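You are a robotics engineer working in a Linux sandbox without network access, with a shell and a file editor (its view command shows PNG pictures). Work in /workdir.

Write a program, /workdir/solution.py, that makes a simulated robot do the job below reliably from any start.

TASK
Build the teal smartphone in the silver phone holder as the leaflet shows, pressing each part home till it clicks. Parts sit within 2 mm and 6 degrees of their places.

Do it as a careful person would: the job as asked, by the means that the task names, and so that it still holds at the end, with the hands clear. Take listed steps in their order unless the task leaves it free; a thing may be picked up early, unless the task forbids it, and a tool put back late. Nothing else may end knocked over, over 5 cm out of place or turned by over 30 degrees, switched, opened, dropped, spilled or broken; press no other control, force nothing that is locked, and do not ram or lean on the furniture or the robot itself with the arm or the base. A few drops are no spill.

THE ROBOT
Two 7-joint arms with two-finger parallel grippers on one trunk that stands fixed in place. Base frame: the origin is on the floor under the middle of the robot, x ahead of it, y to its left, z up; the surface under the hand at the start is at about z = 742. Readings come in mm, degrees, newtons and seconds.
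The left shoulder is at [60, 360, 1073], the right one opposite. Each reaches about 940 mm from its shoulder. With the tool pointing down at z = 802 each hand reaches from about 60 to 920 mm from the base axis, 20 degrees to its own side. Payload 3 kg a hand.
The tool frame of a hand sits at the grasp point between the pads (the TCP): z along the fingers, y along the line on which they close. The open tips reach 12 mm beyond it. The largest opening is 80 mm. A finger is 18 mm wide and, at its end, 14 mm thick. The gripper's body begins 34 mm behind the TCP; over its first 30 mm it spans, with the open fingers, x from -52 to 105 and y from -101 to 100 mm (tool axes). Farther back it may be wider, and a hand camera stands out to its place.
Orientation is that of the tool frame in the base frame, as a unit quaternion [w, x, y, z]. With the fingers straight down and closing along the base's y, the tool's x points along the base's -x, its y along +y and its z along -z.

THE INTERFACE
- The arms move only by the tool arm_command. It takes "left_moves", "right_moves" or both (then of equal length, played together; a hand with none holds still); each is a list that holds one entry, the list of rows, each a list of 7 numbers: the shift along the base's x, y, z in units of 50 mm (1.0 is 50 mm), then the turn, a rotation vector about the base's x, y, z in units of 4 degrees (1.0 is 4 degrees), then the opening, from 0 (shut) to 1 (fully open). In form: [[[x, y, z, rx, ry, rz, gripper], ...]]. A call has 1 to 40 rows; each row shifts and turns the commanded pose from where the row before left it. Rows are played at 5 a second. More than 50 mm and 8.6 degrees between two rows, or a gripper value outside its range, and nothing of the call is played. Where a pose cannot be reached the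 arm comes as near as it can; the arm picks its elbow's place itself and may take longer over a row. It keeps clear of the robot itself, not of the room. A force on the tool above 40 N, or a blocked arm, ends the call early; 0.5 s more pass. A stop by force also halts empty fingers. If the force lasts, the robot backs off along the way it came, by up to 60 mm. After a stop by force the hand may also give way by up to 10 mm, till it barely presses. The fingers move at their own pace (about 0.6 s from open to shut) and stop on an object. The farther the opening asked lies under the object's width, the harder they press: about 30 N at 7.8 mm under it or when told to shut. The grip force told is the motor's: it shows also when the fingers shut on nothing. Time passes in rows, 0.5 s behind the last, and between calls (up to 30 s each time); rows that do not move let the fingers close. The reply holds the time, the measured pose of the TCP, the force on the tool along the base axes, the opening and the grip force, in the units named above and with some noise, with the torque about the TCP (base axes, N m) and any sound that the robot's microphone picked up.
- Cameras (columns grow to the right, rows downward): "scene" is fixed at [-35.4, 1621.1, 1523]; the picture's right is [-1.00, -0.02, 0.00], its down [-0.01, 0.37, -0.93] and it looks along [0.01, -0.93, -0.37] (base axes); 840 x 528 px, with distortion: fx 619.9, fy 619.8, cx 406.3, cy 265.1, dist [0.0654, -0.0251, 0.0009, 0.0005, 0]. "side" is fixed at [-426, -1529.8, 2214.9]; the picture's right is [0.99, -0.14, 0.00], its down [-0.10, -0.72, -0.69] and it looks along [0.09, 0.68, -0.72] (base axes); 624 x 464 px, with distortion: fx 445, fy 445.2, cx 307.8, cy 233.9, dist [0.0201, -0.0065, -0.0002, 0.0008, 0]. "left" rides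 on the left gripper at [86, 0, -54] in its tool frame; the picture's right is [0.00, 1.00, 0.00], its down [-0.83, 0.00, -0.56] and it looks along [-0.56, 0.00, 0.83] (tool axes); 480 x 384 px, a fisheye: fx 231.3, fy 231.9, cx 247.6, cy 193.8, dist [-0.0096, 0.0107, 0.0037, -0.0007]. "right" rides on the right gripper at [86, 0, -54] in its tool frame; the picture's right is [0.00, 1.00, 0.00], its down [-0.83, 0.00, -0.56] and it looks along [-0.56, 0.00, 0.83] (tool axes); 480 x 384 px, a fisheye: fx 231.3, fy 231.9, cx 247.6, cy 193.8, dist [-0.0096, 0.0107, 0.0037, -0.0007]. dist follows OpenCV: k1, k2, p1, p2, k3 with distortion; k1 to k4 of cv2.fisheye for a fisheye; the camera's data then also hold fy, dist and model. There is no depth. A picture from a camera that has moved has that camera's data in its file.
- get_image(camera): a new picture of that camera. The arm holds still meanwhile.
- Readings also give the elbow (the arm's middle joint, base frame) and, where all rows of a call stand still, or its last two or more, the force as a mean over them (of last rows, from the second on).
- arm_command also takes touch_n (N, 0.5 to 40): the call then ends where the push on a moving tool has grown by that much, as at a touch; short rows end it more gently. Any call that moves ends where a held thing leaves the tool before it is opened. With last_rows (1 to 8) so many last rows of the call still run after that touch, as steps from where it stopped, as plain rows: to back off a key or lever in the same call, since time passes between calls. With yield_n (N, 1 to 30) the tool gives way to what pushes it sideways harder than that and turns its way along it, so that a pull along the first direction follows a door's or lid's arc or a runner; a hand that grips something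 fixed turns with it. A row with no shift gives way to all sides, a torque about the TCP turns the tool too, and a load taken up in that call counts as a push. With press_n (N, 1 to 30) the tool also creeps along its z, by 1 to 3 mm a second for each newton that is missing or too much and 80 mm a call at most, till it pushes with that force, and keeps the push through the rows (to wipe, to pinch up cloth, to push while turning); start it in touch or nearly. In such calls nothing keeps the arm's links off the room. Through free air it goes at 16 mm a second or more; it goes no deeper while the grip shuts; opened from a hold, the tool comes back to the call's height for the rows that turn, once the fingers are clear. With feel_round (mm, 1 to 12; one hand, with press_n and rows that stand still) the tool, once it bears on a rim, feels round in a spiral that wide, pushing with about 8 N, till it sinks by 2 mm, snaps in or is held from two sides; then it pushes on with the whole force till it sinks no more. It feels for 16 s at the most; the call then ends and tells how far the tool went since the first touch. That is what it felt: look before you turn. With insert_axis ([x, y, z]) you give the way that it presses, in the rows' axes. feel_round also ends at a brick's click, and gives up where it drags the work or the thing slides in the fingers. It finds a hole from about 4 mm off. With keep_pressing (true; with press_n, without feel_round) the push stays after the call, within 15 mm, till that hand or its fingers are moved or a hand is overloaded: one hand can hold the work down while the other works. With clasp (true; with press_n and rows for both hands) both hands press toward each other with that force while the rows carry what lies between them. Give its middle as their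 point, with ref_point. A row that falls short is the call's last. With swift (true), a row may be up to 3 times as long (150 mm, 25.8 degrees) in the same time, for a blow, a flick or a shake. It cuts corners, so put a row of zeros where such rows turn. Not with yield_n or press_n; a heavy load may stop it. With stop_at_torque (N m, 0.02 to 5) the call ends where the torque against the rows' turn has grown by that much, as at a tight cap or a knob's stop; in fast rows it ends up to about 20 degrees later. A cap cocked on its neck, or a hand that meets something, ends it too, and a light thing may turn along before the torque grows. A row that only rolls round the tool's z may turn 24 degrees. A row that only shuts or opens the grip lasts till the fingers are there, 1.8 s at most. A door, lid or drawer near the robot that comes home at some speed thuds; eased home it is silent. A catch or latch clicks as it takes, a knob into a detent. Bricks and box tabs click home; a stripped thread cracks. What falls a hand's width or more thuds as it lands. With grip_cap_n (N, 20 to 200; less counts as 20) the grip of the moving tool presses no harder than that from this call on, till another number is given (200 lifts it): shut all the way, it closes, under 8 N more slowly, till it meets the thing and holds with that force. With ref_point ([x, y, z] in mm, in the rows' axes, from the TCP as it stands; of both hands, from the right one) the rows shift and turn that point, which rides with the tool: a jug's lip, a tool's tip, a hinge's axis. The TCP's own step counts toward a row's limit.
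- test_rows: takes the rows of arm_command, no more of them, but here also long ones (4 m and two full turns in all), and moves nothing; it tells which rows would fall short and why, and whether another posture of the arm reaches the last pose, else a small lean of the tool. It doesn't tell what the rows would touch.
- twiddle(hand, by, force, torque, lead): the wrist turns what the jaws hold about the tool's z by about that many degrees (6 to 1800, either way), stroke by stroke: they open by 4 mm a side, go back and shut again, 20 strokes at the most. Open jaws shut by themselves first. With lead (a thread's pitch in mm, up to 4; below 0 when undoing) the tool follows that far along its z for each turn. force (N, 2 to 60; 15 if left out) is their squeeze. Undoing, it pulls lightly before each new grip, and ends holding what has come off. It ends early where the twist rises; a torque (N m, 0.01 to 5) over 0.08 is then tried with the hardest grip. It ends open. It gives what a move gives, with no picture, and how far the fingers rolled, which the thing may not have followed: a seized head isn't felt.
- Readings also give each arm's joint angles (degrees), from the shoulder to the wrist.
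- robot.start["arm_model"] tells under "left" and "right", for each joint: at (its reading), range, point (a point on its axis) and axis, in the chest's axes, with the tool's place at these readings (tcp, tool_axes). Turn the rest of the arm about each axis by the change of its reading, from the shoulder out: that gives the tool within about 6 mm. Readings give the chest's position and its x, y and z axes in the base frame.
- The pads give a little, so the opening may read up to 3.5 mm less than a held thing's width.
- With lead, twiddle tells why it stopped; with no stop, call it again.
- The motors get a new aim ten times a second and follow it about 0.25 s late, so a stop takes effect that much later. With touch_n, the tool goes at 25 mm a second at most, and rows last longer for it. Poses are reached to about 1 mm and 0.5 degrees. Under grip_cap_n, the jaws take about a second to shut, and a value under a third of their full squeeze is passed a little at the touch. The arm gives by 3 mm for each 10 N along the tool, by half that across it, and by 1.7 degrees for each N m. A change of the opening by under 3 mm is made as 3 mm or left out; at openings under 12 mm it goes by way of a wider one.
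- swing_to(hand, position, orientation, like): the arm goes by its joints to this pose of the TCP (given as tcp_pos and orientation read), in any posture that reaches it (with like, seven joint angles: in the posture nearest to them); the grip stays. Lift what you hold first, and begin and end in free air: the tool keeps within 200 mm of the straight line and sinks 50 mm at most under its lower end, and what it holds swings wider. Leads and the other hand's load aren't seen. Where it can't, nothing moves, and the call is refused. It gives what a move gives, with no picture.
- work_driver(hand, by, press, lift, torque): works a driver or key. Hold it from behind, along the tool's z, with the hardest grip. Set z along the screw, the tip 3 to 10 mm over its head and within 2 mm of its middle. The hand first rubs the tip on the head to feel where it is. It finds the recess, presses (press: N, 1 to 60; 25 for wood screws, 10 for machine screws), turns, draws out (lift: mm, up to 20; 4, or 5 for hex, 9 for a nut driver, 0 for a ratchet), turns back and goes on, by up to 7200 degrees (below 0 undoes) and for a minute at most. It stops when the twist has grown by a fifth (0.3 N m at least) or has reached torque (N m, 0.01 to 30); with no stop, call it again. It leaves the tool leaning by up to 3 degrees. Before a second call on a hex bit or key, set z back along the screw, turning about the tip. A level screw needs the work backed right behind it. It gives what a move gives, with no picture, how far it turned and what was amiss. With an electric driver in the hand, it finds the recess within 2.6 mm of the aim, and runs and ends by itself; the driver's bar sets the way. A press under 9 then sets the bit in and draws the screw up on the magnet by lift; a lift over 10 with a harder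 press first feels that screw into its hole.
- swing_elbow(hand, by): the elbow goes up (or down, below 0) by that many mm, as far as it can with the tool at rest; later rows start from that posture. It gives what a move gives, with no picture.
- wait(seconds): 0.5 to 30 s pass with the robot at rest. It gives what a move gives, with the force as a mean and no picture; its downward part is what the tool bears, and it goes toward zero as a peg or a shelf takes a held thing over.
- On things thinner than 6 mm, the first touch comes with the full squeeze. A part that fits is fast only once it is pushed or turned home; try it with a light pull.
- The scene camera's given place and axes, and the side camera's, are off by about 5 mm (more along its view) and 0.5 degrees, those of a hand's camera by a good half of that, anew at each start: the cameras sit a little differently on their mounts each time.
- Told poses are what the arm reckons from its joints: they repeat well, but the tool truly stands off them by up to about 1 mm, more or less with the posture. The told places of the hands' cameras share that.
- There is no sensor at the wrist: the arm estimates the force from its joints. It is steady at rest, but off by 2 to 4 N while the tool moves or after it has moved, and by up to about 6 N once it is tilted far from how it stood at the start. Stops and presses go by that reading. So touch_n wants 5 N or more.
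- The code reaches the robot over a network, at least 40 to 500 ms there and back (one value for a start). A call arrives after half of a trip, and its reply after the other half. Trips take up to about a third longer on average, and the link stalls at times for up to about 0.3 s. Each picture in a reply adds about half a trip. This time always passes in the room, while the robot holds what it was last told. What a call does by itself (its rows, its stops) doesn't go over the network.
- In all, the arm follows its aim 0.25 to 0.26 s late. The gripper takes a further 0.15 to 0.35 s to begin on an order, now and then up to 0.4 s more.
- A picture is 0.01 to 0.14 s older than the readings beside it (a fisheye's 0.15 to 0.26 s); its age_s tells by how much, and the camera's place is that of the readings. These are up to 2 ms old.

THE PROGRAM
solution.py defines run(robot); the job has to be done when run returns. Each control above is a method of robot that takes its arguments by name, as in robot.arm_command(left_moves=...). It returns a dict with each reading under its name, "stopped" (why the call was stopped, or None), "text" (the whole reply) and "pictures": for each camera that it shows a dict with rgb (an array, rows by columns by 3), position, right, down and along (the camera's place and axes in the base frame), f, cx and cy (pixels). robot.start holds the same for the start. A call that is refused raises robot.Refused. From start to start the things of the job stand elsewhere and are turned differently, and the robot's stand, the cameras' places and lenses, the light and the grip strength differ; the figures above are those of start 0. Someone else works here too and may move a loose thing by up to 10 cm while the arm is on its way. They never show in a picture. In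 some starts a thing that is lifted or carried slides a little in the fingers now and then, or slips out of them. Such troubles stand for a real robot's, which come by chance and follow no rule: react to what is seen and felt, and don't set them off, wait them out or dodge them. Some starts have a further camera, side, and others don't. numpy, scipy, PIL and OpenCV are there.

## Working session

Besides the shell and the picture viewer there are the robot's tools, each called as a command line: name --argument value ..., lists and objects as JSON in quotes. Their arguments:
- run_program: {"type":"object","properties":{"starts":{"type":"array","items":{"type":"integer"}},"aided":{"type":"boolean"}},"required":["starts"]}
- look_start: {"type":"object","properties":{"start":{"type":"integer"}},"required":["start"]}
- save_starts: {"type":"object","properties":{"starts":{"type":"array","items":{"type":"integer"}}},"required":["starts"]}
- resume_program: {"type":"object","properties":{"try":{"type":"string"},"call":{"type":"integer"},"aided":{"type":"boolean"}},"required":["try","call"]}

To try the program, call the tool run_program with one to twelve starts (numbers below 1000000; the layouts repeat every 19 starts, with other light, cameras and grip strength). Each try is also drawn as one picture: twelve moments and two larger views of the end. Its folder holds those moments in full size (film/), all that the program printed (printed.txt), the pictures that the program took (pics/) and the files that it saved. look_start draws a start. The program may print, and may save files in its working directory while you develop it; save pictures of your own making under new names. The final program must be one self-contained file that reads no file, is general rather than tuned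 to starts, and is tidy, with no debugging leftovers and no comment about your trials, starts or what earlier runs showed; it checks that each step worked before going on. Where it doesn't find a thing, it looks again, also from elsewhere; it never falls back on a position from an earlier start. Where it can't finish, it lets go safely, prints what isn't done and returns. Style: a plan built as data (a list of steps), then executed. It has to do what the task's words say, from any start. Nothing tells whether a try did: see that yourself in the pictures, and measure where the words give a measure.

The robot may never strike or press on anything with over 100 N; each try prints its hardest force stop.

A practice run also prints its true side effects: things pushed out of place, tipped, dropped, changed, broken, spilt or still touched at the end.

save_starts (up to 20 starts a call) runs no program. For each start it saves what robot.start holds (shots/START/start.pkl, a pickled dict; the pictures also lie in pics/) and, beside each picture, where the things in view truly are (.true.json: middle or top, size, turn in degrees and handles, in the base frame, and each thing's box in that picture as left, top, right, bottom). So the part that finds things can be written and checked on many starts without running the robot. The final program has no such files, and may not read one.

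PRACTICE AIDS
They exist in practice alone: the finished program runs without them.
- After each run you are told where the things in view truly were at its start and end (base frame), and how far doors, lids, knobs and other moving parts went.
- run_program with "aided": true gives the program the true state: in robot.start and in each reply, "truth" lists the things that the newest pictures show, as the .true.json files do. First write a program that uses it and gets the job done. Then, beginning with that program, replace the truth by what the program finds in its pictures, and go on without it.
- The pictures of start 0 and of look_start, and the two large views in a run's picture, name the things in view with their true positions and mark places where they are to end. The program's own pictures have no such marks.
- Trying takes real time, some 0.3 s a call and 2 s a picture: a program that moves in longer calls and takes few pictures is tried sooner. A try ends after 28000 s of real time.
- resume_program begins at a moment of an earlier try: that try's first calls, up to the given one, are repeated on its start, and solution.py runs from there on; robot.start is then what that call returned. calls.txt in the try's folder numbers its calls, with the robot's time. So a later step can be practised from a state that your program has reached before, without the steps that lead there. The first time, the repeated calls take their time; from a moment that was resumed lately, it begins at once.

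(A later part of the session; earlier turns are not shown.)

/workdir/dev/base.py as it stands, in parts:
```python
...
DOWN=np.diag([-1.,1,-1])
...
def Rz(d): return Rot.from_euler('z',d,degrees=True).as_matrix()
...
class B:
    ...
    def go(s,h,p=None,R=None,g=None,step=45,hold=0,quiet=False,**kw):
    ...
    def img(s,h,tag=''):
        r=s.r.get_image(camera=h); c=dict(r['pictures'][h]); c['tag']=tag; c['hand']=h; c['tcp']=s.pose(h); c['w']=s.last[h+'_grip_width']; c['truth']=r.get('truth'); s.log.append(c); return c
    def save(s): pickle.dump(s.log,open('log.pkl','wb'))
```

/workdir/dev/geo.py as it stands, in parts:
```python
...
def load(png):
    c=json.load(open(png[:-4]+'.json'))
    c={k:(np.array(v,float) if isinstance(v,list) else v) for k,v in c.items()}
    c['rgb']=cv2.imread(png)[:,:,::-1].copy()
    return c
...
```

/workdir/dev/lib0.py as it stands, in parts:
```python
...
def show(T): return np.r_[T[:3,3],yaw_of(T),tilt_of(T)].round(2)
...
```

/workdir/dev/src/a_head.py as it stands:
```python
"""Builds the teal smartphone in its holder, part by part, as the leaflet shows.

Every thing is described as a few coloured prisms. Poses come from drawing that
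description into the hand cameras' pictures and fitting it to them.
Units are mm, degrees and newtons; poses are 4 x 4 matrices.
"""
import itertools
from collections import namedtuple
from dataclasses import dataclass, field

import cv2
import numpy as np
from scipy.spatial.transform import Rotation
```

View /workdir/start0/pics/000_scene.png

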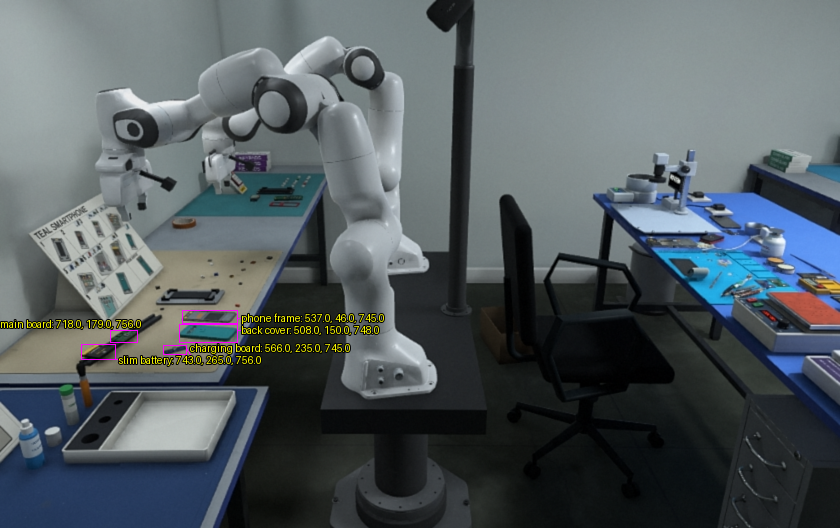

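```bash
cd /workdir; cat dev/e5.py; cat dev/dims.py; cat dev/mont.py dev/grid.py dev/geo.py; ls v; ls runs/006_start0; python -c "
import pickle
d=pickle.load(open('dev/dims.pkl','rb'))
print(type(d)); 
print(d if not isinstance(d,dict) else d.keys())
"
```

```text
def run(robot):
    b=B(robot)
    def shots(h,name,p,yaws,dist=125,tilt=0):
        p=np.array(p,float)
        for y in yaws:
            R=Rz(y)@Ry(tilt)@DOWN
            c=p-R@np.array([-.564,0,.826])*dist
            b.go(h,c-R@CAM,R,hold=1,quiet=True); b.img(h,name)
    b.go('right',[500,-420,950])
    b.go('left',[600,200,850])
    shots('left','bat',(743,265,759),(0,-60,-120),112)
    shots('left','main',(718,179,759),(-120,-60,0,60),108)
    shots('left','chg',(566,235,746),(60,0,-60,-120,-180),108)
    shots('left','chg',(566,235,746),(-180,),125,34)
    shots('left','cover',(530,150,754),(-180,),135,34)
    shots('left','cover',(520,150,754),(-180,-120,-60,0,60),115)
    shots('left','frame',(560,46,747),(60,0,-60,-120),115)
    shots('left','frame',(510,46,747),(-180,-90,0),115)
    shots('left','hold',(633,-62,752),(0,-45,-90),150)
    b.go('left',[500,300,900],DOWN)
    b.go('right',[600,-100,850])
    shots('right','hold',(633,-62,752),(-45,0,45,90,135),150)
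    shots('right','hold',(690,-62,752),(90,45,0),115)
    shots('right','hold',(580,-62,752),(0,45,90,135),115)
    for n,p in (('port',(477,-24,745)),('cap',(511,-189,745)),('wide',(555,-247,745)),('zoom',(609,-263,745)),('ear',(647,-242,745)),('mcam',(757,-155,745)),('fp',(652,-357,745)),('radio',(669,-393,745)),('vib',(531,-307,745)),('proc',(515,-375,745)),('spk',(467,-470,745))):
        shots('right',n,p,(-20,30,80) if n=='mcam' else (-30,50,130),105)
    b.save()
import os; os.environ['OMP_NUM_THREADS']='1'; os.environ['OPENBLAS_NUM_THREADS']='1'
from lib0 import *
import inspect
from scipy.optimize import least_squares
from multiprocessing import Pool
cv2.setNumThreads(1)
def defaults(f): return {k:float(p.default) for k,p in inspect.signature(f).parameters.items()}
def quad(v,f,par,free,T,soften,fine=5):
    S=Shape(f(**par)); px=v.project(apply(T,S.points))
    lo=np.maximum(px.min(0).astype(int)-10,0); hi=np.minimum(px.max(0).astype(int)+10,(480,384)); w,h=hi-lo
    if w*h<4000: fine=8
    win=np.s_[lo[1]:hi[1],lo[0]:hi[0]]
    def cv(S,T): return S.paint((h*fine,w*fine),lambda p:(v.project(apply(T,p))-lo+.5)*fine-.5,apply(inverse(T),v.camera[:3,3]))
    c0=cv(S,T); keys=list(S.labels); labs=np.unique(c0)
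    sh=np.dstack([cv2.resize((c0==k).astype(np.float32),(w,h),interpolation=cv2.INTER_AREA) for k in labs])
    e=(abs(np.diff(sh,axis=1,append=sh[:,-1:])).max(2)>.2)|(abs(np.diff(sh,axis=0,append=sh[-1:])).max(2)>.2)
    reach=int(4+2*soften); used=v.clear[win]&(cv2.distanceTransform((~e).astype(np.uint8),cv2.DIST_L2,3)<reach)
    wt=used.astype(np.float32)[...,None]; box=(2*reach+1,)*2; sp=cv2.blur(wt,box)[used][:,None]
    det=lambda s:s[used]-cv2.blur(s*wt,box).reshape(s.shape)[used]/sp
    sg=float(np.hypot(v.blur,soften)); body=1-sh[...,:1]
    A=det(smoothed(np.dstack([sh,smoothed(body,3.)*(1-body)]),sg)); y=det(smoothed(v.rgb[win],soften))
    us=np.r_[S.colours()[labs],[np.multiply(COLOURS['ground'],-.4)]]; ex=A@us; g=(ex*y).sum()/(ex*ex).sum(); us=us*g
    tr=np.ones((len(y),1))
    for _ in range(3):
        G=np.linalg.inv((A*tr).T@A+COLOUR_STIFFNESS*np.eye(len(us))); C=G@((A*tr).T@y+COLOUR_STIFFNESS*us); err=y-A@C; m=(err**2).mean(1,keepdims=True); tr=1/(1+m/(9*np.median(m)+4))
    col={keys[k]:C[i] for i,k in enumerate(labs)}
    def img(S,T):
        lut=np.zeros((256,3),np.float32); nom=S.colours()*g
        for k,i in S.labels.items(): lut[i]=col.get(k,nom[i])
        c=cv(S,T); return det(smoothed(np.dstack([cv2.resize(cv2.LUT(c,np.ascontiguousarray(lut[:,j])),(w,h),interpolation=cv2.INTER_AREA) for j in range(3)]),sg))
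    J=[]
    for k in range(6):
        d=np.zeros(6); d[k]=.2 if k<3 else np.degrees(.25/S.radius)
        J.append((img(S,nudged(T,d))-img(S,nudged(T,-d)))/(2*d[k]))
    for k in free:
        J.append((img(Shape(f(**{**par,k:par[k]+.2})),T)-img(Shape(f(**{**par,k:par[k]-.2})),T))/.4)
    J=np.stack(J,2); ab=np.einsum('nk,ncp->kcp',A*tr,J); Jt=(J*tr[...,None]).reshape(-1,J.shape[2])
    nz=NOISE_FACTOR*((tr*m).mean()+1)*(1+soften)**2
    return (Jt.T@J.reshape(Jt.shape)-np.einsum('kci,kl,lcj->ij',ab,G,ab))/nz,Jt.T@err.ravel()/nz,1-(err**2).sum()/(y**2).sum(),col
def job(a):
    i,name,par,free,M,soften=a; c=L[i]; v=mk(c); v.blur=BLUR; T=v.camera@M
    return quad(v,globals()[name],par,free,T,soften)
def solve(OB,X,iters,softs=None,fixX=False):
    for it in range(iters):
        soften=softs[it] if softs else 0
        items=[(o,i) for o in OB for i in o['views']]
        for o,i in items:
            if i not in o['M']:
                v=mk(L[i],X[L[i]['hand']]); r=fit([v],Shape(globals()[o['f']](**o['par'])),o['H'],[3,3,1,.3,.3,3],(3,1.5,.5)); o['M'][i]=inverse(v.camera)@r.pose
        with Pool(2) as p: Q=p.map(job,[(i,o['f'],o['par'],o['free'],o['M'][i],soften) for o,i in items],1)
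        n=12; off={}
        for o in OB: off[id(o)]=n; n+=6+len(o['free'])
        N=np.zeros((n+6*len(items),)*2); b=np.zeros(len(N))
        def addq(J,idx,W,r): N[np.ix_(idx,idx)]+=J.T@W@J; b[idx]+=J.T@W@r
        for k,((o,i),(Nq,g,sc,col)) in enumerate(zip(items,Q)):
            h=L[i]['hand']; P=len(o['free']); a=off[id(o)]; iv=list(range(n+6*k,n+6*k+6)); idx=iv+list(range(a+6,a+6+P))
            N[np.ix_(idx,idx)]+=Nq; b[idx]+=g
            C=told(L[i]); T=C@o['M'][i]
            def f(z): return twist_between(nudged(o['H'],z[12:]),C@nudged(X[h],z[6:12])@inverse(C)@nudged(T,z[:6]))
            r0=f(np.zeros(18)); J=np.stack([(f(np.eye(18)[j]*1e-4)-r0)/1e-4 for j in range(18)],1); x0=0 if h=='left' else 6
            addq(J,iv+list(range(x0,x0+6))+list(range(a,a+6)),np.diag(1/np.array([.35,.35,.3,.1,.1,.1])**2),-r0); o.setdefault('res',{})[i]=(r0,sc); o.setdefault('col',{})[i]=col
        for x0,h in((0,'left'),(6,'right')):
            addq(np.eye(6),list(range(x0,x0+6)),np.diag(1/np.array([3,3,3,.4,.4,.4])**2),twist_between(X[h],np.eye(4)))
            if fixX: addq(np.eye(6),list(range(x0,x0+6)),np.eye(6)*1e6,np.zeros(6))
        for o in OB:
            a=off[id(o)]; P=len(o['free']); addq(np.eye(P),list(range(a+6,a+6+P)),np.eye(P)*2.,np.zeros(P))
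            addq(np.eye(6),list(range(a,a+6)),np.diag([0,0,1/.5**2,1/.2**2,1/.2**2,0]),twist_between(o['H'],pose(*o['H'][:2,3],o['z'],yaw_of(o['H']))))
        s=np.linalg.solve(N+1e-6*np.eye(len(N)),b); sd=np.sqrt(np.diag(np.linalg.inv(N+1e-6*np.eye(len(N)))))
        X['left']=nudged(X['left'],s[:6]); X['right']=nudged(X['right'],s[6:12])
        for o in OB:
            a=off[id(o)]; o['H']=nudged(o['H'],s[a:a+6])
            for j,k in enumerate(o['free']): o['par'][k]+=float(np.clip(s[a+6+j],-.8,.8))
        for k,(o,i) in enumerate(items): C=told(L[i]); o['M'][i]=inverse(C)@nudged(C@o['M'][i],s[n+6*k:n+6*k+6])
        print(it,{h:twist_between(np.eye(4),X[h]).round(2) for h in X},np.mean([q[2] for q in Q]),flush=True)
    for o in OB:
        a=off[id(o)]
        print(o['f'],show(o['H']),'score',np.mean([r[1] for r in o['res'].values()]).round(2),'rms',np.sqrt(np.mean([r[0]**2 for r in o['res'].values()],0)).round(2))
        print('    ',', '.join(f"{k}={o['par'][k]:.2f}"+(f"({sd[a+6+j]:.1f})" if sd[a+6+j]>.15 else '') for j,k in enumerate(o['free'])))
def ob(f,views,p,fixed=(),free=None):
    par=defaults(globals()[f]); return dict(f=f,views=list(views),H=pose(*p),z=p[2],par=par,free=free if free is not None else [k for k in par if k not in fixed],M={})
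def auto(p,rng,n=5):
    c=[]
    for i in rng:
        v=mk(L[i]); P=np.array(p[:3])+boxpts((-12,12),(-12,12),(3,)); u=v.project(P).astype(int)
        if (u>5).all() and (u<(475,380)).all() and v.clear[u[:,1],u[:,0]].all(): c.append((np.linalg.norm(v.camera[:3,3]-p[:3]),i))
    return [i for d,i in sorted(c)[:n]]
BLUR=.7
L=pickle.load(open('../runs/006_start0/log.pkl','rb'))
if __name__=='__main__':
    X={'left':nudged(np.eye(4),np.array([-1,-4,-3,0,0,0.])),'right':nudged(np.eye(4),np.array([1.2,0,4,0,0,0]))}
    OB=[ob('holder',[26,27,28,29,30,31,32,33,35,37,39],(631,-79,742,-90)),ob('frame',range(19,26),(537,46,742,-97),('W','L')),ob('cover',range(13,19),(508,150,742,-100),('W','L')),
        ob('mainb',range(3,7),(718,179,753,-106)),ob('chg',range(7,13),(566,235,742,33)),ob('battery',range(3),(743,265,753,-106),('qy','q'))]
    for f,i,p in(('cap',44,(511,-189,742,0)),('wide',47,(555,-247,742,-16)),('zoom',50,(609,-263,742,-68)),('ear',53,(647,-242,742,136)),('mcam',56,(757,-155,742,26)),('fp',59,(652,-357,742,0)),('radio',62,(669,-393,742,-179)),('vib',65,(531,-307,742,-51)),('proc',68,(515,-375,742,-106)),('spk',70,(467,-417,742,-18))):
        OB.append(ob(f,auto(p,range(41,74)),p))
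    OB.append(ob('port',auto((477,-24,742),range(19,41)),(477,-24,742,63)))
    solve(OB,X,6,(1,.5,0,0,0,0)); pickle.dump((OB,X),open('dims.pkl','wb'))
import sys,cv2,numpy as np
def mont(files,out,cols=3,scale=1.0):
    ims=[cv2.imread(f) if isinstance(f,str) else f for f in files]
    ims=[cv2.resize(i,None,fx=scale,fy=scale,interpolation=cv2.INTER_CUBIC if scale>1 else cv2.INTER_AREA) for i in ims]
    h=max(i.shape[0] for i in ims);w=max(i.shape[1] for i in ims)
    rows=(len(ims)+cols-1)//cols
    M=np.zeros((rows*h,cols*w,3),np.uint8)
    for k,i in enumerate(ims):
        M[k//cols*h:k//cols*h+i.shape[0],k%cols*w:k%cols*w+i.shape[1]]=i
    cv2.imwrite(out,M)
if __name__=='__main__':
    mont(sys.argv[4:],sys.argv[1],int(sys.argv[2]),float(sys.argv[3]))
from geo import *
def top(c,p,yaw,w,h,res,gain=1.5,step=5):
    a=np.radians(yaw); ex=np.array([np.cos(a),np.sin(a),0]); ey=np.array([np.sin(a),-np.cos(a),0])
    if isinstance(c,list): im=np.mean([plane(k,p,ex,ey,w,h,res,cv2.INTER_LANCZOS4) for k in c],0)
    else: im=plane(c,p,ex,ey,w,h,res,cv2.INTER_LANCZOS4)
    im=np.clip((im[:,:,::-1]/255.)**.7*255*gain*.8,0,255).astype(np.uint8).copy()
    if step:
      for x in range(-int(w/2//step)*step,int(w/2)+1,step):
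        X=int((x+w/2)/res); cv2.line(im,(X,0),(X,8),(0,0,255),1)
        if x%(2*step)==0: cv2.putText(im,str(x),(X-8,20),0,.4,(0,0,255),1)
        for y in range(-int(h/2//step)*step,int(h/2)+1,step):
            Y=int((h/2-y)/res); cv2.circle(im,(X,Y),1,(0,0,255),-1)
            if x==0 and y%(2*step)==0: cv2.putText(im,str(y),(2,Y+4),0,.4,(0,0,255),1)
    return im
import numpy as np, cv2, json, pickle
def load(png):
    c=json.load(open(png[:-4]+'.json'))
    c={k:(np.array(v,float) if isinstance(v,list) else v) for k,v in c.items()}
    c['rgb']=cv2.imread(png)[:,:,::-1].copy()
    return c
def Rcam(c): return np.array([c['right'],c['down'],c['along']],float)
def project(c,P):
    P=np.asarray(P,float); q=(P-c['position'])@Rcam(c).T
    k=c['dist']
    if c['model']=='fisheye':
        r=np.hypot(q[...,0],q[...,1]); th=np.arctan2(r,q[...,2]); t2=th*th
        s=th*(1+t2*(k[0]+t2*(k[1]+t2*(k[2]+t2*k[3]))))/np.maximum(r,1e-9)
        x,y=q[...,0]*s,q[...,1]*s
    else:
        a,b=q[...,0]/q[...,2],q[...,1]/q[...,2]; r2=a*a+b*b
        g=1+r2*(k[0]+r2*(k[1]+r2*k[4]))
        x=a*g+2*k[2]*a*b+k[3]*(r2+2*a*a); y=b*g+k[2]*(r2+2*b*b)+2*k[3]*a*b
    return np.stack([c['f']*x+c['cx'],c['fy']*y+c['cy']],-1)
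def ray(c,uv):
    uv=np.asarray(uv,float); x=(uv[...,0]-c['cx'])/c['f']; y=(uv[...,1]-c['cy'])/c['fy']; k=c['dist']
    if c['model']=='fisheye':
        rd=np.hypot(x,y); th=rd.copy()
        for _ in range(10):
            t2=th*th; th=rd/(1+t2*(k[0]+t2*(k[1]+t2*(k[2]+t2*k[3]))))
        s=np.sin(th)/np.maximum(rd,1e-9); d=np.stack([x*s,y*s,np.cos(th)],-1)
    else:
        a,b=x.copy(),y.copy()
        for _ in range(10):
            r2=a*a+b*b; g=1+r2*(k[0]+r2*(k[1]+r2*k[4]))
            a=(x-2*k[2]*a*b-k[3]*(r2+2*a*a))/g; b=(y-k[2]*(r2+2*b*b)-2*k[3]*a*b)/g
        d=np.stack([a,b,np.ones_like(a)],-1); d/=np.linalg.norm(d,axis=-1,keepdims=True)
    return d@Rcam(c)
def onz(c,uv,z):
    d=ray(c,uv); t=(z-c['position'][2])/d[...,2]
    return c['position']+d*t[...,None]
def tri(pairs):
    A=np.zeros((3,3));b=np.zeros(3)
    for c,uv in pairs:
        d=ray(c,np.array(uv,float)); M=np.eye(3)-np.outer(d,d); A+=M; b+=M@c['position']
    return np.linalg.solve(A,b)
def plane(c,o,ex,ey,w,h,res,interp=cv2.INTER_CUBIC):
    u,v=np.meshgrid((np.arange(int(w/res))+.5)*res-w/2,(np.arange(int(h/res))+.5)*res-h/2)
    P=np.asarray(o,float)+u[...,None]*np.asarray(ex,float)+v[...,None]*np.asarray(ey,float)
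    m=project(c,P).astype(np.float32)
    return cv2.remap(c['rgb'],m[...,0],m[...,1],interp)
a.png
b.png
calls.txt
film
film.png
log.pkl
pics
printed.txt
solution.py
<class 'tuple'>
([{'f': 'holder', 'views': [26, 27, 28, 29, 30, 31, 32, 33, 35, 37, 39], 'H': array([[-6.75805609e-05,  9.99996543e-01, -2.62845437e-03,
         6.30507700e+02],
       [-9.99998460e-01, -6.29703065e-05,  1.75402246e-03,
        -7.90835384e+01],
       [ 1.75385089e-03,  2.62856886e-03,  9.99995007e-01,
         7.43468676e+02],
       [ 0.00000000e+00,  0.00000000e+00,  0.00000000e+00,
         1.00000000e+00]]), 'z': 742, 'par': {'W': 93.73357938621821, 'L': 179.20722025501905, 'r': 7.1639591034074215, 'H': 7.123827344273715, 'pw': 43.561431892924865, 'pl': 111.15080535688787, 'ph': 12.674985542930061, 'bx': 30.440302764624487, 'by': 70.25693471391786, 'bt': 4.839717248247371, 'bh': 16.482368801033964, 'bl': 18.995228361594876, 'be': 13.432682512130745, 't0': 76.81696792463698, 't1': 87.67162865080188, 'tw': 10.966568045763017, 'sx': 40.63741463632637, 'sy': 83.64790447486175, 'sd': 6.480557875196513, 'sh': 9.486254935075053}, 'free': ['W', 'L', 'r', 'H', 'pw', 'pl', 'ph', 'bx', 'by', 'bt', 'bh', 'bl', 'be', 't0', 't1', 'tw', 'sx', 'sy', 'sd', 'sh'], 'M': {26: array([[-9.99993185e-01,  3.10506462e-03, -1.99729671e-03,
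        -1.55251545e+01],
       [ 1.47949236e-03,  8.32674289e-01,  5.53761085e-01,
        -2.27522267e+00],
       [ 3.38256157e-03,  5.53754356e-01, -8.32673208e-01,
         1.59753490e+02],
       [ 0.00000000e+00,  0.00000000e+00,  0.00000000e+00,
         1.00000000e+00]]), 27: array([[-7.08518228e-01,  7.05677561e-01, -4.59350821e-03,
        -1.21833458e+01],
       [ 5.84053087e-01,  5.90032762e-01,  5.57443568e-01,
         7.59081286e+00],
       [ 3.96085737e-01,  3.92276076e-01, -8.30202125e-01,
         1.66833244e+02],
       [ 0.00000000e+00,  0.00000000e+00,  0.00000000e+00,
         1.00000000e+00]]), 28: array([[-4.19299595e-03,  9.99949795e-01, -9.10084991e-03,
        -1.56156074e-01],
       [ 8.30019196e-01,  8.55596031e-03,  5.57669194e-01,
         1.30531403e+01],
       [ 5.57719063e-01, -5.21557545e-03, -8.30013400e-01,
         1.70319332e+02],
       [ 0.00000000e+00,  0.00000000e+00,  0.00000000e+00,
         1.00000000e+00]]), 29: array([[-7.03012474e-01,  7.11167871e-01, -3.70416733e-03,
        -1.48356326e+01],
       [ 5.88181519e-01,  5.84348530e-01,  5.59087914e-01,
         5.18346466e+00],
       [ 3.99769887e-01,  3.90867055e-01, -8.29100104e-01,
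         1.57425935e+02],
       [ 0.00000000e+00,  0.00000000e+00,  0.00000000e+00,
         1.00000000e+00]]), 30: array([[-9.99988831e-01,  2.85966283e-03, -3.76305510e-03,
        -1.79496474e+01],
       [ 2.48146644e-04,  8.26856952e-01,  5.62412232e-01,
< truncated lines 244-920 >
...9.60526282e-04,
         5.15365774e+02],
       [-9.61508516e-01, -2.74774822e-01,  4.12634990e-04,
        -3.74787897e+02],
       [ 6.60680391e-04, -8.10172695e-04,  9.99999454e-01,
         7.41873583e+02],
       [ 0.00000000e+00,  0.00000000e+00,  0.00000000e+00,
         1.00000000e+00]]), 'z': 742, 'par': {'W': 15.93742387106285, 'L': 13.967002078262649, 'H': 4.114638682144682, 'dx': 5.004402674374582, 'dy': 4.013204778587543}, 'free': ['W', 'L', 'H', 'dx', 'dy'], 'M': {68: array([[-9.70048188e-01,  2.42911957e-01, -5.42986187e-04,
        -2.59890060e+00],
       [ 2.01041656e-01,  8.04093322e-01,  5.59478492e-01,
        -2.45850589e+00],
       [ 1.36340627e-01,  5.42611934e-01, -8.28844691e-01,
         1.00552843e+02],
       [ 0.00000000e+00,  0.00000000e+00,  0.00000000e+00,
         1.00000000e+00]]), 69: array([[-4.15311759e-01, -9.09657776e-01, -6.23487874e-03,
        -1.32799132e+00],
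       [-7.52488810e-01,  3.39687581e-01,  5.64245459e-01,
        -1.46767557e+00],
       [-5.11152358e-01,  2.39029450e-01, -8.25583544e-01,
         1.02007192e+02],
       [ 0.00000000e+00,  0.00000000e+00,  0.00000000e+00,
         1.00000000e+00]]), 70: array([[ 8.25110346e-01, -5.64824778e-01, -1.28797295e-02,
        -7.84888887e-02],
       [-4.61433745e-01, -6.86877925e-01,  5.61495872e-01,
        -1.25606399e+00],
       [-3.25993583e-01, -4.57352912e-01, -8.27379295e-01,
         1.02162877e+02],
       [ 0.00000000e+00,  0.00000000e+00,  0.00000000e+00,
         1.00000000e+00]]), 67: array([[ 8.27132952e-01, -5.61955301e-01, -7.57100584e-03,
         5.81980440e+01],
       [-4.62570643e-01, -6.88377652e-01,  5.58716930e-01,
        -3.45144721e+01],
       [-3.19185652e-01, -4.58631059e-01, -8.29323864e-01,
         7.77256683e+01],
       [ 0.00000000e+00,  0.00000000e+00,  0.00000000e+00,
         1.00000000e+00]]), 65: array([[-9.70296360e-01,  2.41918319e-01, -7.07442491e-04,
        -6.92849539e+01],
       [ 2.00264460e-01,  8.04862939e-01,  5.58649975e-01,
         1.50394330e+01],
       [ 1.35717057e-01,  5.41914362e-01, -8.29403222e-01,
         1.12664935e+02],
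       [ 0.00000000e+00,  0.00000000e+00,  0.00000000e+00,
         1.00000000e+00]])}, 'res': {68: (array([-0.04869958, -0.06434005, -0.09446502, -0.01477943, -0.04209654,
       -0.02757383]), np.float64(0.88091697262395)), 69: (array([-0.19850637,  0.10027078, -0.10421925,  0.03384858,  0.00811135,
       -0.00165636]), np.float64(0.8805936493577692)), 70: (array([ 0.18221926, -0.08288993,  0.00810119,  0.00265726,  0.01189219,
       -0.00407949]), np.float64(0.8903322818019308)), 67: (array([-0.04994838, -0.01235034,  0.11340205, -0.01828876,  0.01813269,
        0.03110837]), np.float64(0.8826630534578384)), 65: (array([ 0.11493414,  0.05930198,  0.03508133, -0.01269051,  0.0120828 ,
        0.00220479]), np.float64(0.8574178224553504))}, 'col': {68: {('ground', None): array([99.77856435, 96.11573333, 81.48087804]), ('copper', None): array([94.04430555, 60.68386733, 37.88140252]), ('copper', 0): array([60.00649328, 39.91336295, 25.200759  ]), ('copper', 2): array([58.99458736, 40.45281216, 26.12399685]), ('copper', 3): array([59.22349321, 32.84960637, 14.39496931]), ('black', None): array([28.53879588, 14.80674645,  8.68175934])}, 69: {('ground', None): array([75.28043708, 77.26487696, 67.34080992]), ('copper', None): array([71.80567055, 44.44590023, 26.73536337]), ('copper', 0): array([41.88764724, 23.8388084 , 10.8488441 ]), ('copper', 3): array([54.76204082, 40.37085655, 28.558149  ]), ('black', None): array([18.17832746,  5.24987796, -0.09596271])}, 70: {('ground', None): array([93.53183355, 90.7782385 , 77.74216896]), ('copper', None): array([73.57580995, 45.23510501, 27.12076536]), ('copper', 0): array([52.91434803, 36.20820472, 23.03383333]), ('copper', 1): array([49.71258452, 30.77463605, 17.15301725]), ('black', None): array([24.74617733, 11.94441213,  4.92289988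])}, 67: {('ground', None): array([113.62277262, 109.01744262,  92.63331359]), ('copper', None): array([98.51989316, 63.08569208, 39.17468345]), ('copper', 1): array([59.54740832, 36.47495078, 19.40521486]), ('copper', 2): array([66.74454187, 43.3777723 , 27.02415154]), ('black', None): array([31.31193662, 17.92103016, 10.06657573])}, 65: {('ground', None): array([74.14039576, 74.58156438, 64.94034579]), ('copper', None): array([77.09744756, 51.9038924 , 34.57623263]), ('copper', 1): array([44.2686338 , 27.47997907, 16.02120779]), ('copper', 2): array([46.40495193, 28.42782773, 15.09803254]), ('copper', 3): array([49.76585617, 32.91297082, 20.35088922]), ('black', None): array([15.66030279,  3.21485786, -2.32737694])}}}, {'f': 'spk', 'views': [71, 68, 70, 65, 61], 'H': array([[ 9.51856760e-01,  3.06542495e-01, -6.37860638e-04,
         4.67396196e+02],
       [-3.06543138e-01,  9.51855393e-01, -1.61695640e-03,
        -4.16968492e+02],
       [ 1.11485241e-04,  1.73464268e-03,  9.99998489e-01,
         7.41472358e+02],
       [ 0.00000000e+00,  0.00000000e+00,  0.00000000e+00,
         1.00000000e+00]]), 'z': 742, 'par': {'W': 16.88198269705174, 'L': 14.855443102056164, 'H': 6.167261312125295, 'a': 13.200568303419375, 'b': 11.230862447103181, 't': 1.4940759485920216}, 'free': ['W', 'L', 'H', 'a', 'b', 't'], 'M': {71: array([[ 2.17408110e-01,  9.76028498e-01, -1.01036556e-02,
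         4.42867415e+01],
       [ 8.05611188e-01, -1.73584325e-01,  5.66444256e-01,
        -2.19799663e+01],
       [ 5.51111900e-01, -1.31289193e-01, -8.24038119e-01,
         8.76629026e+01],
       [ 0.00000000e+00,  0.00000000e+00,  0.00000000e+00,
         1.00000000e+00]]), 68: array([[ 2.10622613e-01,  9.77558626e-01, -4.15298171e-03,
        -6.33699713e+01],
       [ 8.10381797e-01, -1.72223929e-01,  5.60018090e-01,
        -1.95931166e+01],
       [ 5.46735272e-01, -1.21317975e-01, -8.28469970e-01,
         8.97587787e+01],
       [ 0.00000000e+00,  0.00000000e+00,  0.00000000e+00,
         1.00000000e+00]]), 70: array([[-5.37025132e-01, -8.43503239e-01, -1.03098845e-02,
         6.39528441e+01],
       [-7.00968973e-01,  4.39413154e-01,  5.61746009e-01,
        -2.37006139e+00],
       [-4.69304280e-01,  3.08898634e-01, -8.27245506e-01,
         1.01111214e+02],
       [ 0.00000000e+00,  0.00000000e+00,  0.00000000e+00,
         1.00000000e+00]]), 65: array([[ 2.09491511e-01,  9.77801624e-01, -4.15811613e-03,
        -1.30059053e+02],
       [ 8.11290051e-01, -1.71439918e-01,  5.58942580e-01,
        -2.15679074e+00],
       [ 5.45822095e-01, -1.20467164e-01, -8.29195937e-01,
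         1.01769676e+02],
       [ 0.00000000e+00,  0.00000000e+00,  0.00000000e+00,
         1.00000000e+00]]), 61: array([[-5.34333316e-01, -8.45271752e-01, -1.89005301e-03,
         1.80599775e+02],
       [-7.00375780e-01,  4.41484119e-01,  5.60861427e-01,
         6.02293284e+01],
       [-4.73245893e-01,  3.01010693e-01, -8.27907536e-01,
         1.42168111e+02],
       [ 0.00000000e+00,  0.00000000e+00,  0.00000000e+00,
         1.00000000e+00]])}, 'res': {71: (array([ 0.13415006,  0.47707245, -0.04888345, -0.03377513,  0.00313554,
        0.02437768]), np.float64(0.9314059143321157)), 68: (array([ 0.0957751 , -0.47245221, -0.28654998,  0.02764653, -0.00145044,
       -0.01297935]), np.float64(0.9189172135675769)), 70: (array([-0.31975269,  0.12005623, -0.23446821, -0.006972  , -0.00698634,
       -0.01754342]), np.float64(0.9259998225727133)), 65: (array([ 0.21963914, -0.26752859,  0.08166663,  0.05785173,  0.02276529,
       -0.00045384]), np.float64(0.8879555474606922)), 61: (array([-0.12989272,  0.14287883,  0.25377643, -0.01190459, -0.02037439,
        0.00659602]), np.float64(0.8616515370714548))}, 'col': {71: {('ground', None): array([114.57653575, 110.81698344,  97.03659706]), ('cell', None): array([32.03467565, 32.82514466, 34.07312073]), ('cell', 2): array([30.13342097, 29.0656672 , 26.43603208]), ('cell', 3): array([37.1685503 , 35.85609061, 31.88784181]), ('silver', None): array([129.70058064, 135.04988665, 138.65961232])}, 68: {('ground', None): array([83.94081054, 81.03196153, 70.65090299]), ('cell', None): array([21.85917832, 22.11271162, 23.03161489]), ('cell', 1): array([21.17433753, 20.07600615, 18.50334059]), ('cell', 2): array([32.6299589 , 31.54786262, 28.89533235]), ('silver', None): array([ 94.75958854,  99.59533918, 101.79340052])}, 70: {('ground',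 None): array([103.71641858, 100.46000477,  87.29393114]), ('cell', None): array([48.01574877, 48.56437799, 49.40349323]), ('cell', 0): array([24.47592407, 22.65641622, 20.03082214]), ('cell', 1): array([40.2056017 , 38.40117512, 33.78428938]), ('cell', 3): array([19.18327859, 18.43970329, 16.4161897 ]), ('silver', None): array([190.84392439, 197.91920438, 202.60177704])}, 65: {('ground', None): array([99.78557508, 96.56569742, 84.75597755]), ('cell', None): array([19.97493534, 20.91287237, 23.20136913]), ('cell', 1): array([19.16883716, 16.98216282, 15.41191798]), ('cell', 2): array([41.56538923, 40.71428324, 36.27544839]), ('silver', None): array([ 99.60271819, 104.92244187, 107.80110507])}, 61: {('ground', None): array([110.56092763, 110.1882556 , 100.86849672]), ('cell', None): array([39.2285129 , 37.60482941, 35.39084342]), ('cell', 0): array([13.66011776, 12.41353792, 11.05192506]), ('cell', 1): array([23.51610717, 22.0812415 , 18.95195098]), ('cell', 3): array([17.27615245, 18.84715292, 21.57595146]), ('silver', None): array([167.22775235, 170.33454986, 168.89988362])}}}, {'f': 'port', 'views': [25, 38, 21, 24, 39], 'H': array([[ 4.49581461e-01, -8.93236828e-01,  2.11637184e-03,
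         4.77312196e+02],
       [ 8.93236974e-01,  4.49584458e-01,  1.23383046e-03,
        -2.36109596e+01],
       [-2.05359069e-03,  1.33571428e-03,  9.99996999e-01,
         7.41834374e+02],
       [ 0.00000000e+00,  0.00000000e+00,  0.00000000e+00,
         1.00000000e+00]]), 'z': 742, 'par': {'W': 6.913434257353604, 'L': 12.815682220549302, 'H': 5.38259941374777, 'a': 4.053788529132146, 'b': 1.5478645588023154, 'd': 3.995661437489194}, 'free': ['W', 'L', 'H', 'a', 'b', 'd'], 'M': {25: array([[ 8.94584055e-01,  4.46882432e-01, -3.93194364e-03,
        -6.87186662e+01],
       [ 3.72288803e-01, -7.40335154e-01,  5.59736462e-01,
        -2.60691443e+01],
       [ 2.47225436e-01, -5.02195132e-01, -8.28661350e-01,
         1.05332201e+02],
       [ 0.00000000e+00,  0.00000000e+00,  0.00000000e+00,
         1.00000000e+00]]), 38: array([[ 3.16801931e-01,  9.48451144e-01, -8.77287961e-03,
         9.80737672e+01],
       [ 7.83751470e-01, -2.56557201e-01,  5.65607669e-01,
        -4.27041156e+01],
       [ 5.34200496e-01, -1.86061359e-01, -8.24627796e-01,
         9.05767166e+01],
       [ 0.00000000e+00,  0.00000000e+00,  0.00000000e+00,
         1.00000000e+00]]), 21: array([[ 8.37634140e-01, -5.46211558e-01, -4.68851163e-03,
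        -1.04287520e+02],
       [-4.50810136e-01, -6.96128724e-01,  5.58726249e-01,
         1.68695796e+01],
       [-3.08446543e-01, -4.65894552e-01, -8.29338891e-01,
         1.35010984e+02],
       [ 0.00000000e+00,  0.00000000e+00,  0.00000000e+00,
         1.00000000e+00]]), 24: array([[ 4.51834884e-01, -8.92076191e-01, -6.73107897e-03,
        -3.14261709e+01],
       [-7.38364224e-01, -3.78193271e-01,  5.58379910e-01,
         5.87408627e+01],
       [-5.00663072e-01, -2.47325534e-01, -8.29558056e-01,
         1.62740807e+02],
       [ 0.00000000e+00,  0.00000000e+00,  0.00000000e+00,
         1.00000000e+00]]), 39: array([[-4.43745984e-01,  8.96115184e-01, -8.19014402e-03,
         1.02528999e+02],
       [ 7.37985131e-01,  3.70596050e-01,  5.63947262e-01,
         2.56653726e+01],
       [ 5.08396939e-01,  2.44205128e-01, -8.25770191e-01,
         1.37912929e+02],
       [ 0.00000000e+00,  0.00000000e+00,  0.00000000e+00,
         1.00000000e+00]])}, 'res': {25: (array([ 0.2641362 ,  0.32144248,  0.21221528, -0.00229608,  0.01147513,
       -0.01252192]), np.float64(0.9284688551573403)), 38: (array([-0.1338234 ,  0.00201008,  0.25887164,  0.00852458,  0.01149582,
       -0.00993113]), np.float64(0.8787310742512433)), 21: (array([ 0.0476267 , -0.16097056, -0.26859378, -0.00514265,  0.00040253,
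        0.01121017]), np.float64(0.9221621928066299)), 24: (array([-0.2209771 , -0.16448653, -0.29563336, -0.00383023,  0.0027315 ,
        0.00933166]), np.float64(0.939350962341524)), 39: (array([0.04320119, 0.00195418, 0.04885876, 0.00507819, 0.00302351,
       0.00191602]), np.float64(0.8798070516711963))}, 'col': {25: {('ground', None): array([136.31092078, 124.63448359,  95.22737401]), ('red', None): array([138.57200314,  40.56998866,  21.64083451]), ('red', 0): array([63.25091262, 24.88401819,  6.81529532]), ('red', 1): array([71.33765022, 12.76621706, -1.35872979]), ('gold', None): array([174.12668222, 135.08934524,  60.89790693])}, 38: {('ground', None): array([101.14269297, 101.56291304,  78.44993293]), ('red', None): array([98.5118001 , 25.10043839, 11.52925249]), ('red', 0): array([51.46669882, 17.40094562, 12.57681395]), ('red', 2): array([56.81606628, 25.1204991 ,  9.97869188]), ('red', 3): array([47.31901262, 10.77627675, -0.78639429]), ('gold', None): array([83.59375175, 56.95761243, 18.70025398])}, 21: {('ground', None): array([129.56771529, 115.2497263 ,  87.11057471]), ('red', None): array([104.80422222,  29.7078657 ,   9.68904638]), ('red', 0): array([56.30255115, 17.53808319,  0.60512972]), ('red', 1): array([79.06957508, 41.04821258, 23.9596552 ]), ('red', 3): array([63.81908274, 17.40812427, 12.83398343]), ('gold', None): array([117.39585073,  76.49013559,  29.57466348])}, 24: {('ground', None): array([150.30863647, 134.06863047, 100.18425529]), ('red', None): array([134.08352333,  45.69103011,  20.0734456 ]), ('red', 0): array([58.77456462, 17.28986623, -2.41328173]), ('red', 1): array([93.44175833, 46.87984391, 26.10151272]), ('gold', None): array([141.44732588,  90.80527962,  37.53671683])}, 39: {('ground', None): array([112.53190417, 102.88900255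,  78.78158176]), ('red', None): array([95.12928114, 27.70038989, 11.85922532]), ('red', 0): array([48.81989853, 11.51558187,  4.41257332]), ('red', 2): array([75.9035062 , 38.4113075 , 21.59712724]), ('red', 3): array([50.63236474, 12.24242492, -1.90125808]), ('gold', None): array([104.40854901,  70.38405784,  30.13839501])}}}], {'left': array([[ 9.99981197e-01,  4.22776494e-03, -4.44196838e-03,
        -1.13842818e+00],
       [-4.23916012e-03,  9.99987740e-01, -2.55906934e-03,
        -3.48152809e+00],
       [ 4.43109478e-03,  2.57785144e-03,  9.99986860e-01,
        -3.62235553e+00],
       [ 0.00000000e+00,  0.00000000e+00,  0.00000000e+00,
         1.00000000e+00]]), 'right': array([[ 9.99979530e-01, -1.05013217e-03, -6.31170513e-03,
         1.20418382e+00],
       [ 1.04607444e-03,  9.99999244e-01, -6.46156711e-04,
         4.73212166e-02],
       [ 6.31237891e-03,  6.39540971e-04,  9.99979872e-01,
         5.01937719e+00],
       [ 0.00000000e+00,  0.00000000e+00,  0.00000000e+00,
         1.00000000e+00]])})
```

```bash
cd /workdir/dev; python -c "
from lib0 import *
OB,X=pickle.load(open('dims.pkl','rb'))
for o in OB: print(o['f'],show(o['H']))
"
cat > e6.py <<'E'
def run(robot):
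    b=B(robot)
    h='left'
    b.go('right',[500,-420,950])
    # frame
    R=Rz(-97+90)@DOWN
    F=np.array([537.,46.,742])
    b.go(h,[537,46,800],R,1,hold=1); b.img(h,'f0')
    b.go(h,[537,46,756],R,1,step=15,hold=1); b.img(h,'f1')
    b.go(h,g=0,hold=4,grip_cap_n=30); b.img(h,'f2')
    b.go(h,[537,46,800],R,step=15,hold=1); b.img(h,'f3')
    R=DOWN
    b.go(h,[630.5,-79.1,790],R,hold=2); b.img(h,'f4')
    b.go(h,[630.5,-79.1,776],R,step=5,hold=2,touch_n=6); b.img(h,'f5')
    b.go(h,[630.5,-79.1,764],R,step=1,touch_n=6); b.img(h,'f6')
    print(b.last['text'])
    b.go(h,hold=10,press_n=10); b.img(h,'f7')
    b.go(h,hold=10,press_n=20); b.img(h,'f8')
    b.go(h,hold=10,press_n=28); b.img(h,'f9')
    print(b.last['text'])
    b.go(h,g=1,hold=4)
    b.go(h,[630.5,-79.1,830],R,step=15,hold=1); c=b.img(h,'f10')
    print(c['truth'])
    b.save()
E
cd ..; cat dev/base.py dev/e6.py > solution.py
```

```text
holder [630.51 -79.08 743.47 -90.     0.18]
frame [537.73  47.   742.39 -96.79   0.07]
cover [ 508.79  151.07  742.02 -100.22    0.09]
mainb [ 718.4   179.16  752.33 -106.2     0.24]
chg [566.82 236.44 742.27  32.82   0.09]
battery [ 743.55  265.88  752.57 -106.28    0.35]
cap [ 511.31 -187.92  741.92   -0.66    0.16]
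wide [ 555.07 -246.72  741.79  -16.31    0.09]
zoom [ 609.91 -263.02  742.07  -68.16    0.09]
ear [ 647.3  -241.39  742.09  135.65    0.14]
mcam [ 758.89 -153.56  740.97   25.54    0.4 ]
fp [ 652.53 -356.82  742.68    1.45    0.1 ]
radio [ 669.17 -392.65  741.92 -178.65    0.13]
vib [ 531.25 -305.97  741.84  -50.62    0.19]
proc [ 515.37 -374.79  741.87 -105.95    0.06]
spk [ 467.4  -416.97  741.47  -17.85    0.1 ]
port [477.31 -23.61 741.83  63.28   0.14]
```

run_program --starts '[0]' --aided true

```text
start 0: the program ran to its end; ended at 34 s after 24 calls; force stops 0; side effects: none; picture: runs/007_start0/film.png
truly, at the start (base frame, mm): phone frame middle [537.0, 46.0, 745.0], turned -97.0 degrees; main board middle [718.0, 179.0, 756.0], turned -106.0 degrees; charging board middle [566.0, 235.0, 745.0], turned 33.0 degrees; processor shield middle [515.0, -375.0, 744.0], turned -106.0 degrees; radio shield middle [669.0, -393.0, 744.0], turned -179.0 degrees; earpiece middle [647.0, -242.0, 745.0], turned 136.0 degrees; main camera middle [757.0, -155.0, 745.0], turned 26.0 degrees; wide camera middle [555.0, -247.0, 745.0], turned -16.0 degrees; zoom camera middle [609.0, -263.0, 745.0], turned -68.0 degrees; loudspeaker middle [467.0, -417.0, 745.0], turned -18.0 degrees; vibration unit middle [531.0, -307.0, 744.0], turned -51.0 degrees; headphone port middle [477.0, -24.0, 745.0], turned 63.0 degrees; slim battery middle [743.0, 265.0, 756.0], turned -106.0 degrees; back cover middle [508.0, 150.0, 748.0], turned -100.0 degrees; lens cap middle [511.0, -189.0, 744.0], turned -142.0 degrees; lens cap middle [556.0, -383.0, 744.0], turned 98.0 degrees
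truly, at the end (base frame, mm): phone frame middle [630.0, -80.0, 759.0], turned -90.0 degrees; main board middle [718.0, 179.0, 756.0], turned -106.0 degrees; charging board middle [566.0, 235.0, 745.0], turned 33.0 degrees; processor shield middle [515.0, -375.0, 744.0], turned -106.0 degrees; radio shield middle [669.0, -393.0, 744.0], turned -179.0 degrees; earpiece middle [647.0, -242.0, 745.0], turned 136.0 degrees; main camera middle [757.0, -155.0, 745.0], turned 26.0 degrees; wide camera middle [555.0, -247.0, 745.0], turned -16.0 degrees; zoom camera middle [609.0, -263.0, 745.0], turned -68.0 degrees; loudspeaker middle [467.0, -417.0, 745.0], turned -18.0 degrees; vibration unit middle [531.0, -307.0, 744.0], turned -51.0 degrees; headphone port middle [477.0, -24.0, 745.0], turned 63.0 degrees; slim battery middle [743.0, 265.0, 756.0], turned -106.0 degrees; back cover middle [508.0, 150.0, 748.0], turned -100.0 degrees; lens cap middle [511.0, -189.0, 744.0], turned -142.0 degrees; lens cap middle [556.0, -383.0, 744.0], turned 98.0 degrees
0002], [-0.0008, 0.0002, 1.0]]
left go [631.8 -80.5 765.8] at [631.8 -80.3 766. ] [0.1 0.1 0. ] 31.3 F [-0.6, -1.1, -1.5] w 79.9 0.1 []
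left go [630.5 -79.1 830. ] at [628.5 -78.4 813.3] [-0.1  0.3  0.1] 33.3 F [2.2, 1.4, -0.9] w 79.9 0.1 []
[{'name': 'phone frame', 'centre': [630.0, -80.0, 759.0], 'size': [60.0, 140.0, 6.0], 'yaw': -90.0, 'tilt': 0, 'foot_top_z': [756.0, 762.0]}, {'name': 'main board', 'centre': [718.0, 179.0, 756.0], 'size': [53.0, 41.0, 6.0], 'yaw': -106.0, 'tilt': 0, 'foot_top_z': [753.0, 759.0]}, {'name': 'charging board', 'centre': [566.0, 235.0, 745.0], 'size': [53.0, 23.0, 6.0], 'yaw': 33.0, 'tilt': 0, 'foot_top_z': [742.0, 748.0]}, {'name': 'processor shield', 'centre': [515.0, -375.0, 744.0], 'size': [16.0, 14.0, 4.0], 'yaw': -106.0, 'tilt': 0, 'foot_top_z': [742.0, 746.0]}, {'name': 'radio shield', 'centre': [669.0, -393.0, 744.0], 'size': [13.0, 14.0, 4.0], 'yaw': -179.0, 'tilt': 0, 'foot_top_z': [742.0, 746.0]}, {'name': 'earpiece', 'centre': [647.0, -242.0, 745.0], 'size': [15.0, 7.0, 6.0], 'yaw': 136.0, 'tilt': 0, 'foot_top_z': [742.0, 748.0]}, {'name': 'main camera', 'centre': [757.0, -155.0, 745.0], 'size': [13.0, 13.0, 7.0], 'yaw': 26.0, 'tilt': 0, 'foot_top_z': [742.0, 749.0]}, {'name': 'wide camera', 'centre': [555.0, -247.0, 745.0], 'size': [11.0, 11.0, 6.0], 'yaw': -16.0, 'tilt': 0, 'foot_top_z': [742.0, 748.0]}, {'name': 'zoom camera', 'centre': [609.0, -263.0, 745.0], 'size': [11.0, 14.0, 7.0], 'yaw': -68.0, 'tilt': 0, 'foot_top_z': [742.0, 749.0]}, {'name': 'loudspeaker', 'centre': [467.0, -417.0, 745.0], 'size': [17.0, 15.0, 6.0], 'yaw': -18.0, 'tilt': 0, 'foot_top_z': [742.0, 748.0]}, {'name': 'vibration unit', 'centre': [531.0, -307.0, 744.0], 'size': [8.0, 14.0, 5.0], 'yaw': -51.0, 'tilt': 0, 'foot_top_z': [742.0, 747.0]}, {'name': 'headphone port', 'centre': [477.0, -24.0, 745.0], 'size': [7.0, 13.0, 6.0], 'yaw': 63.0, 'tilt': 0, 'foot_top_z': [742.0, 748.0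]}, {'name': 'slim battery', 'centre': [743.0, 265.0, 756.0], 'size': [52.0, 54.0, 6.0], 'yaw': -106.0, 'tilt': 0, 'foot_top_z': [753.0, 759.0]}, {'name': 'back cover', 'centre': [508.0, 150.0, 748.0], 'size': [60.0, 140.0, 12.0], 'yaw': -100.0, 'tilt': 0, 'foot_top_z': [742.0, 754.0]}, {'name': 'lens cap', 'centre': [511.0, -189.0, 744.0], 'size': [12.0, 12.0, 4.0], 'yaw': -142.0, 'tilt': 0, 'foot_top_z': [742.0, 746.0]}, {'name': 'lens cap', 'centre': [556.0, -383.0, 744.0], 'size': [12.0, 12.0, 4.0], 'yaw': 98.0, 'tilt': 0, 'foot_top_z': [742.0, 746.0]}]
```

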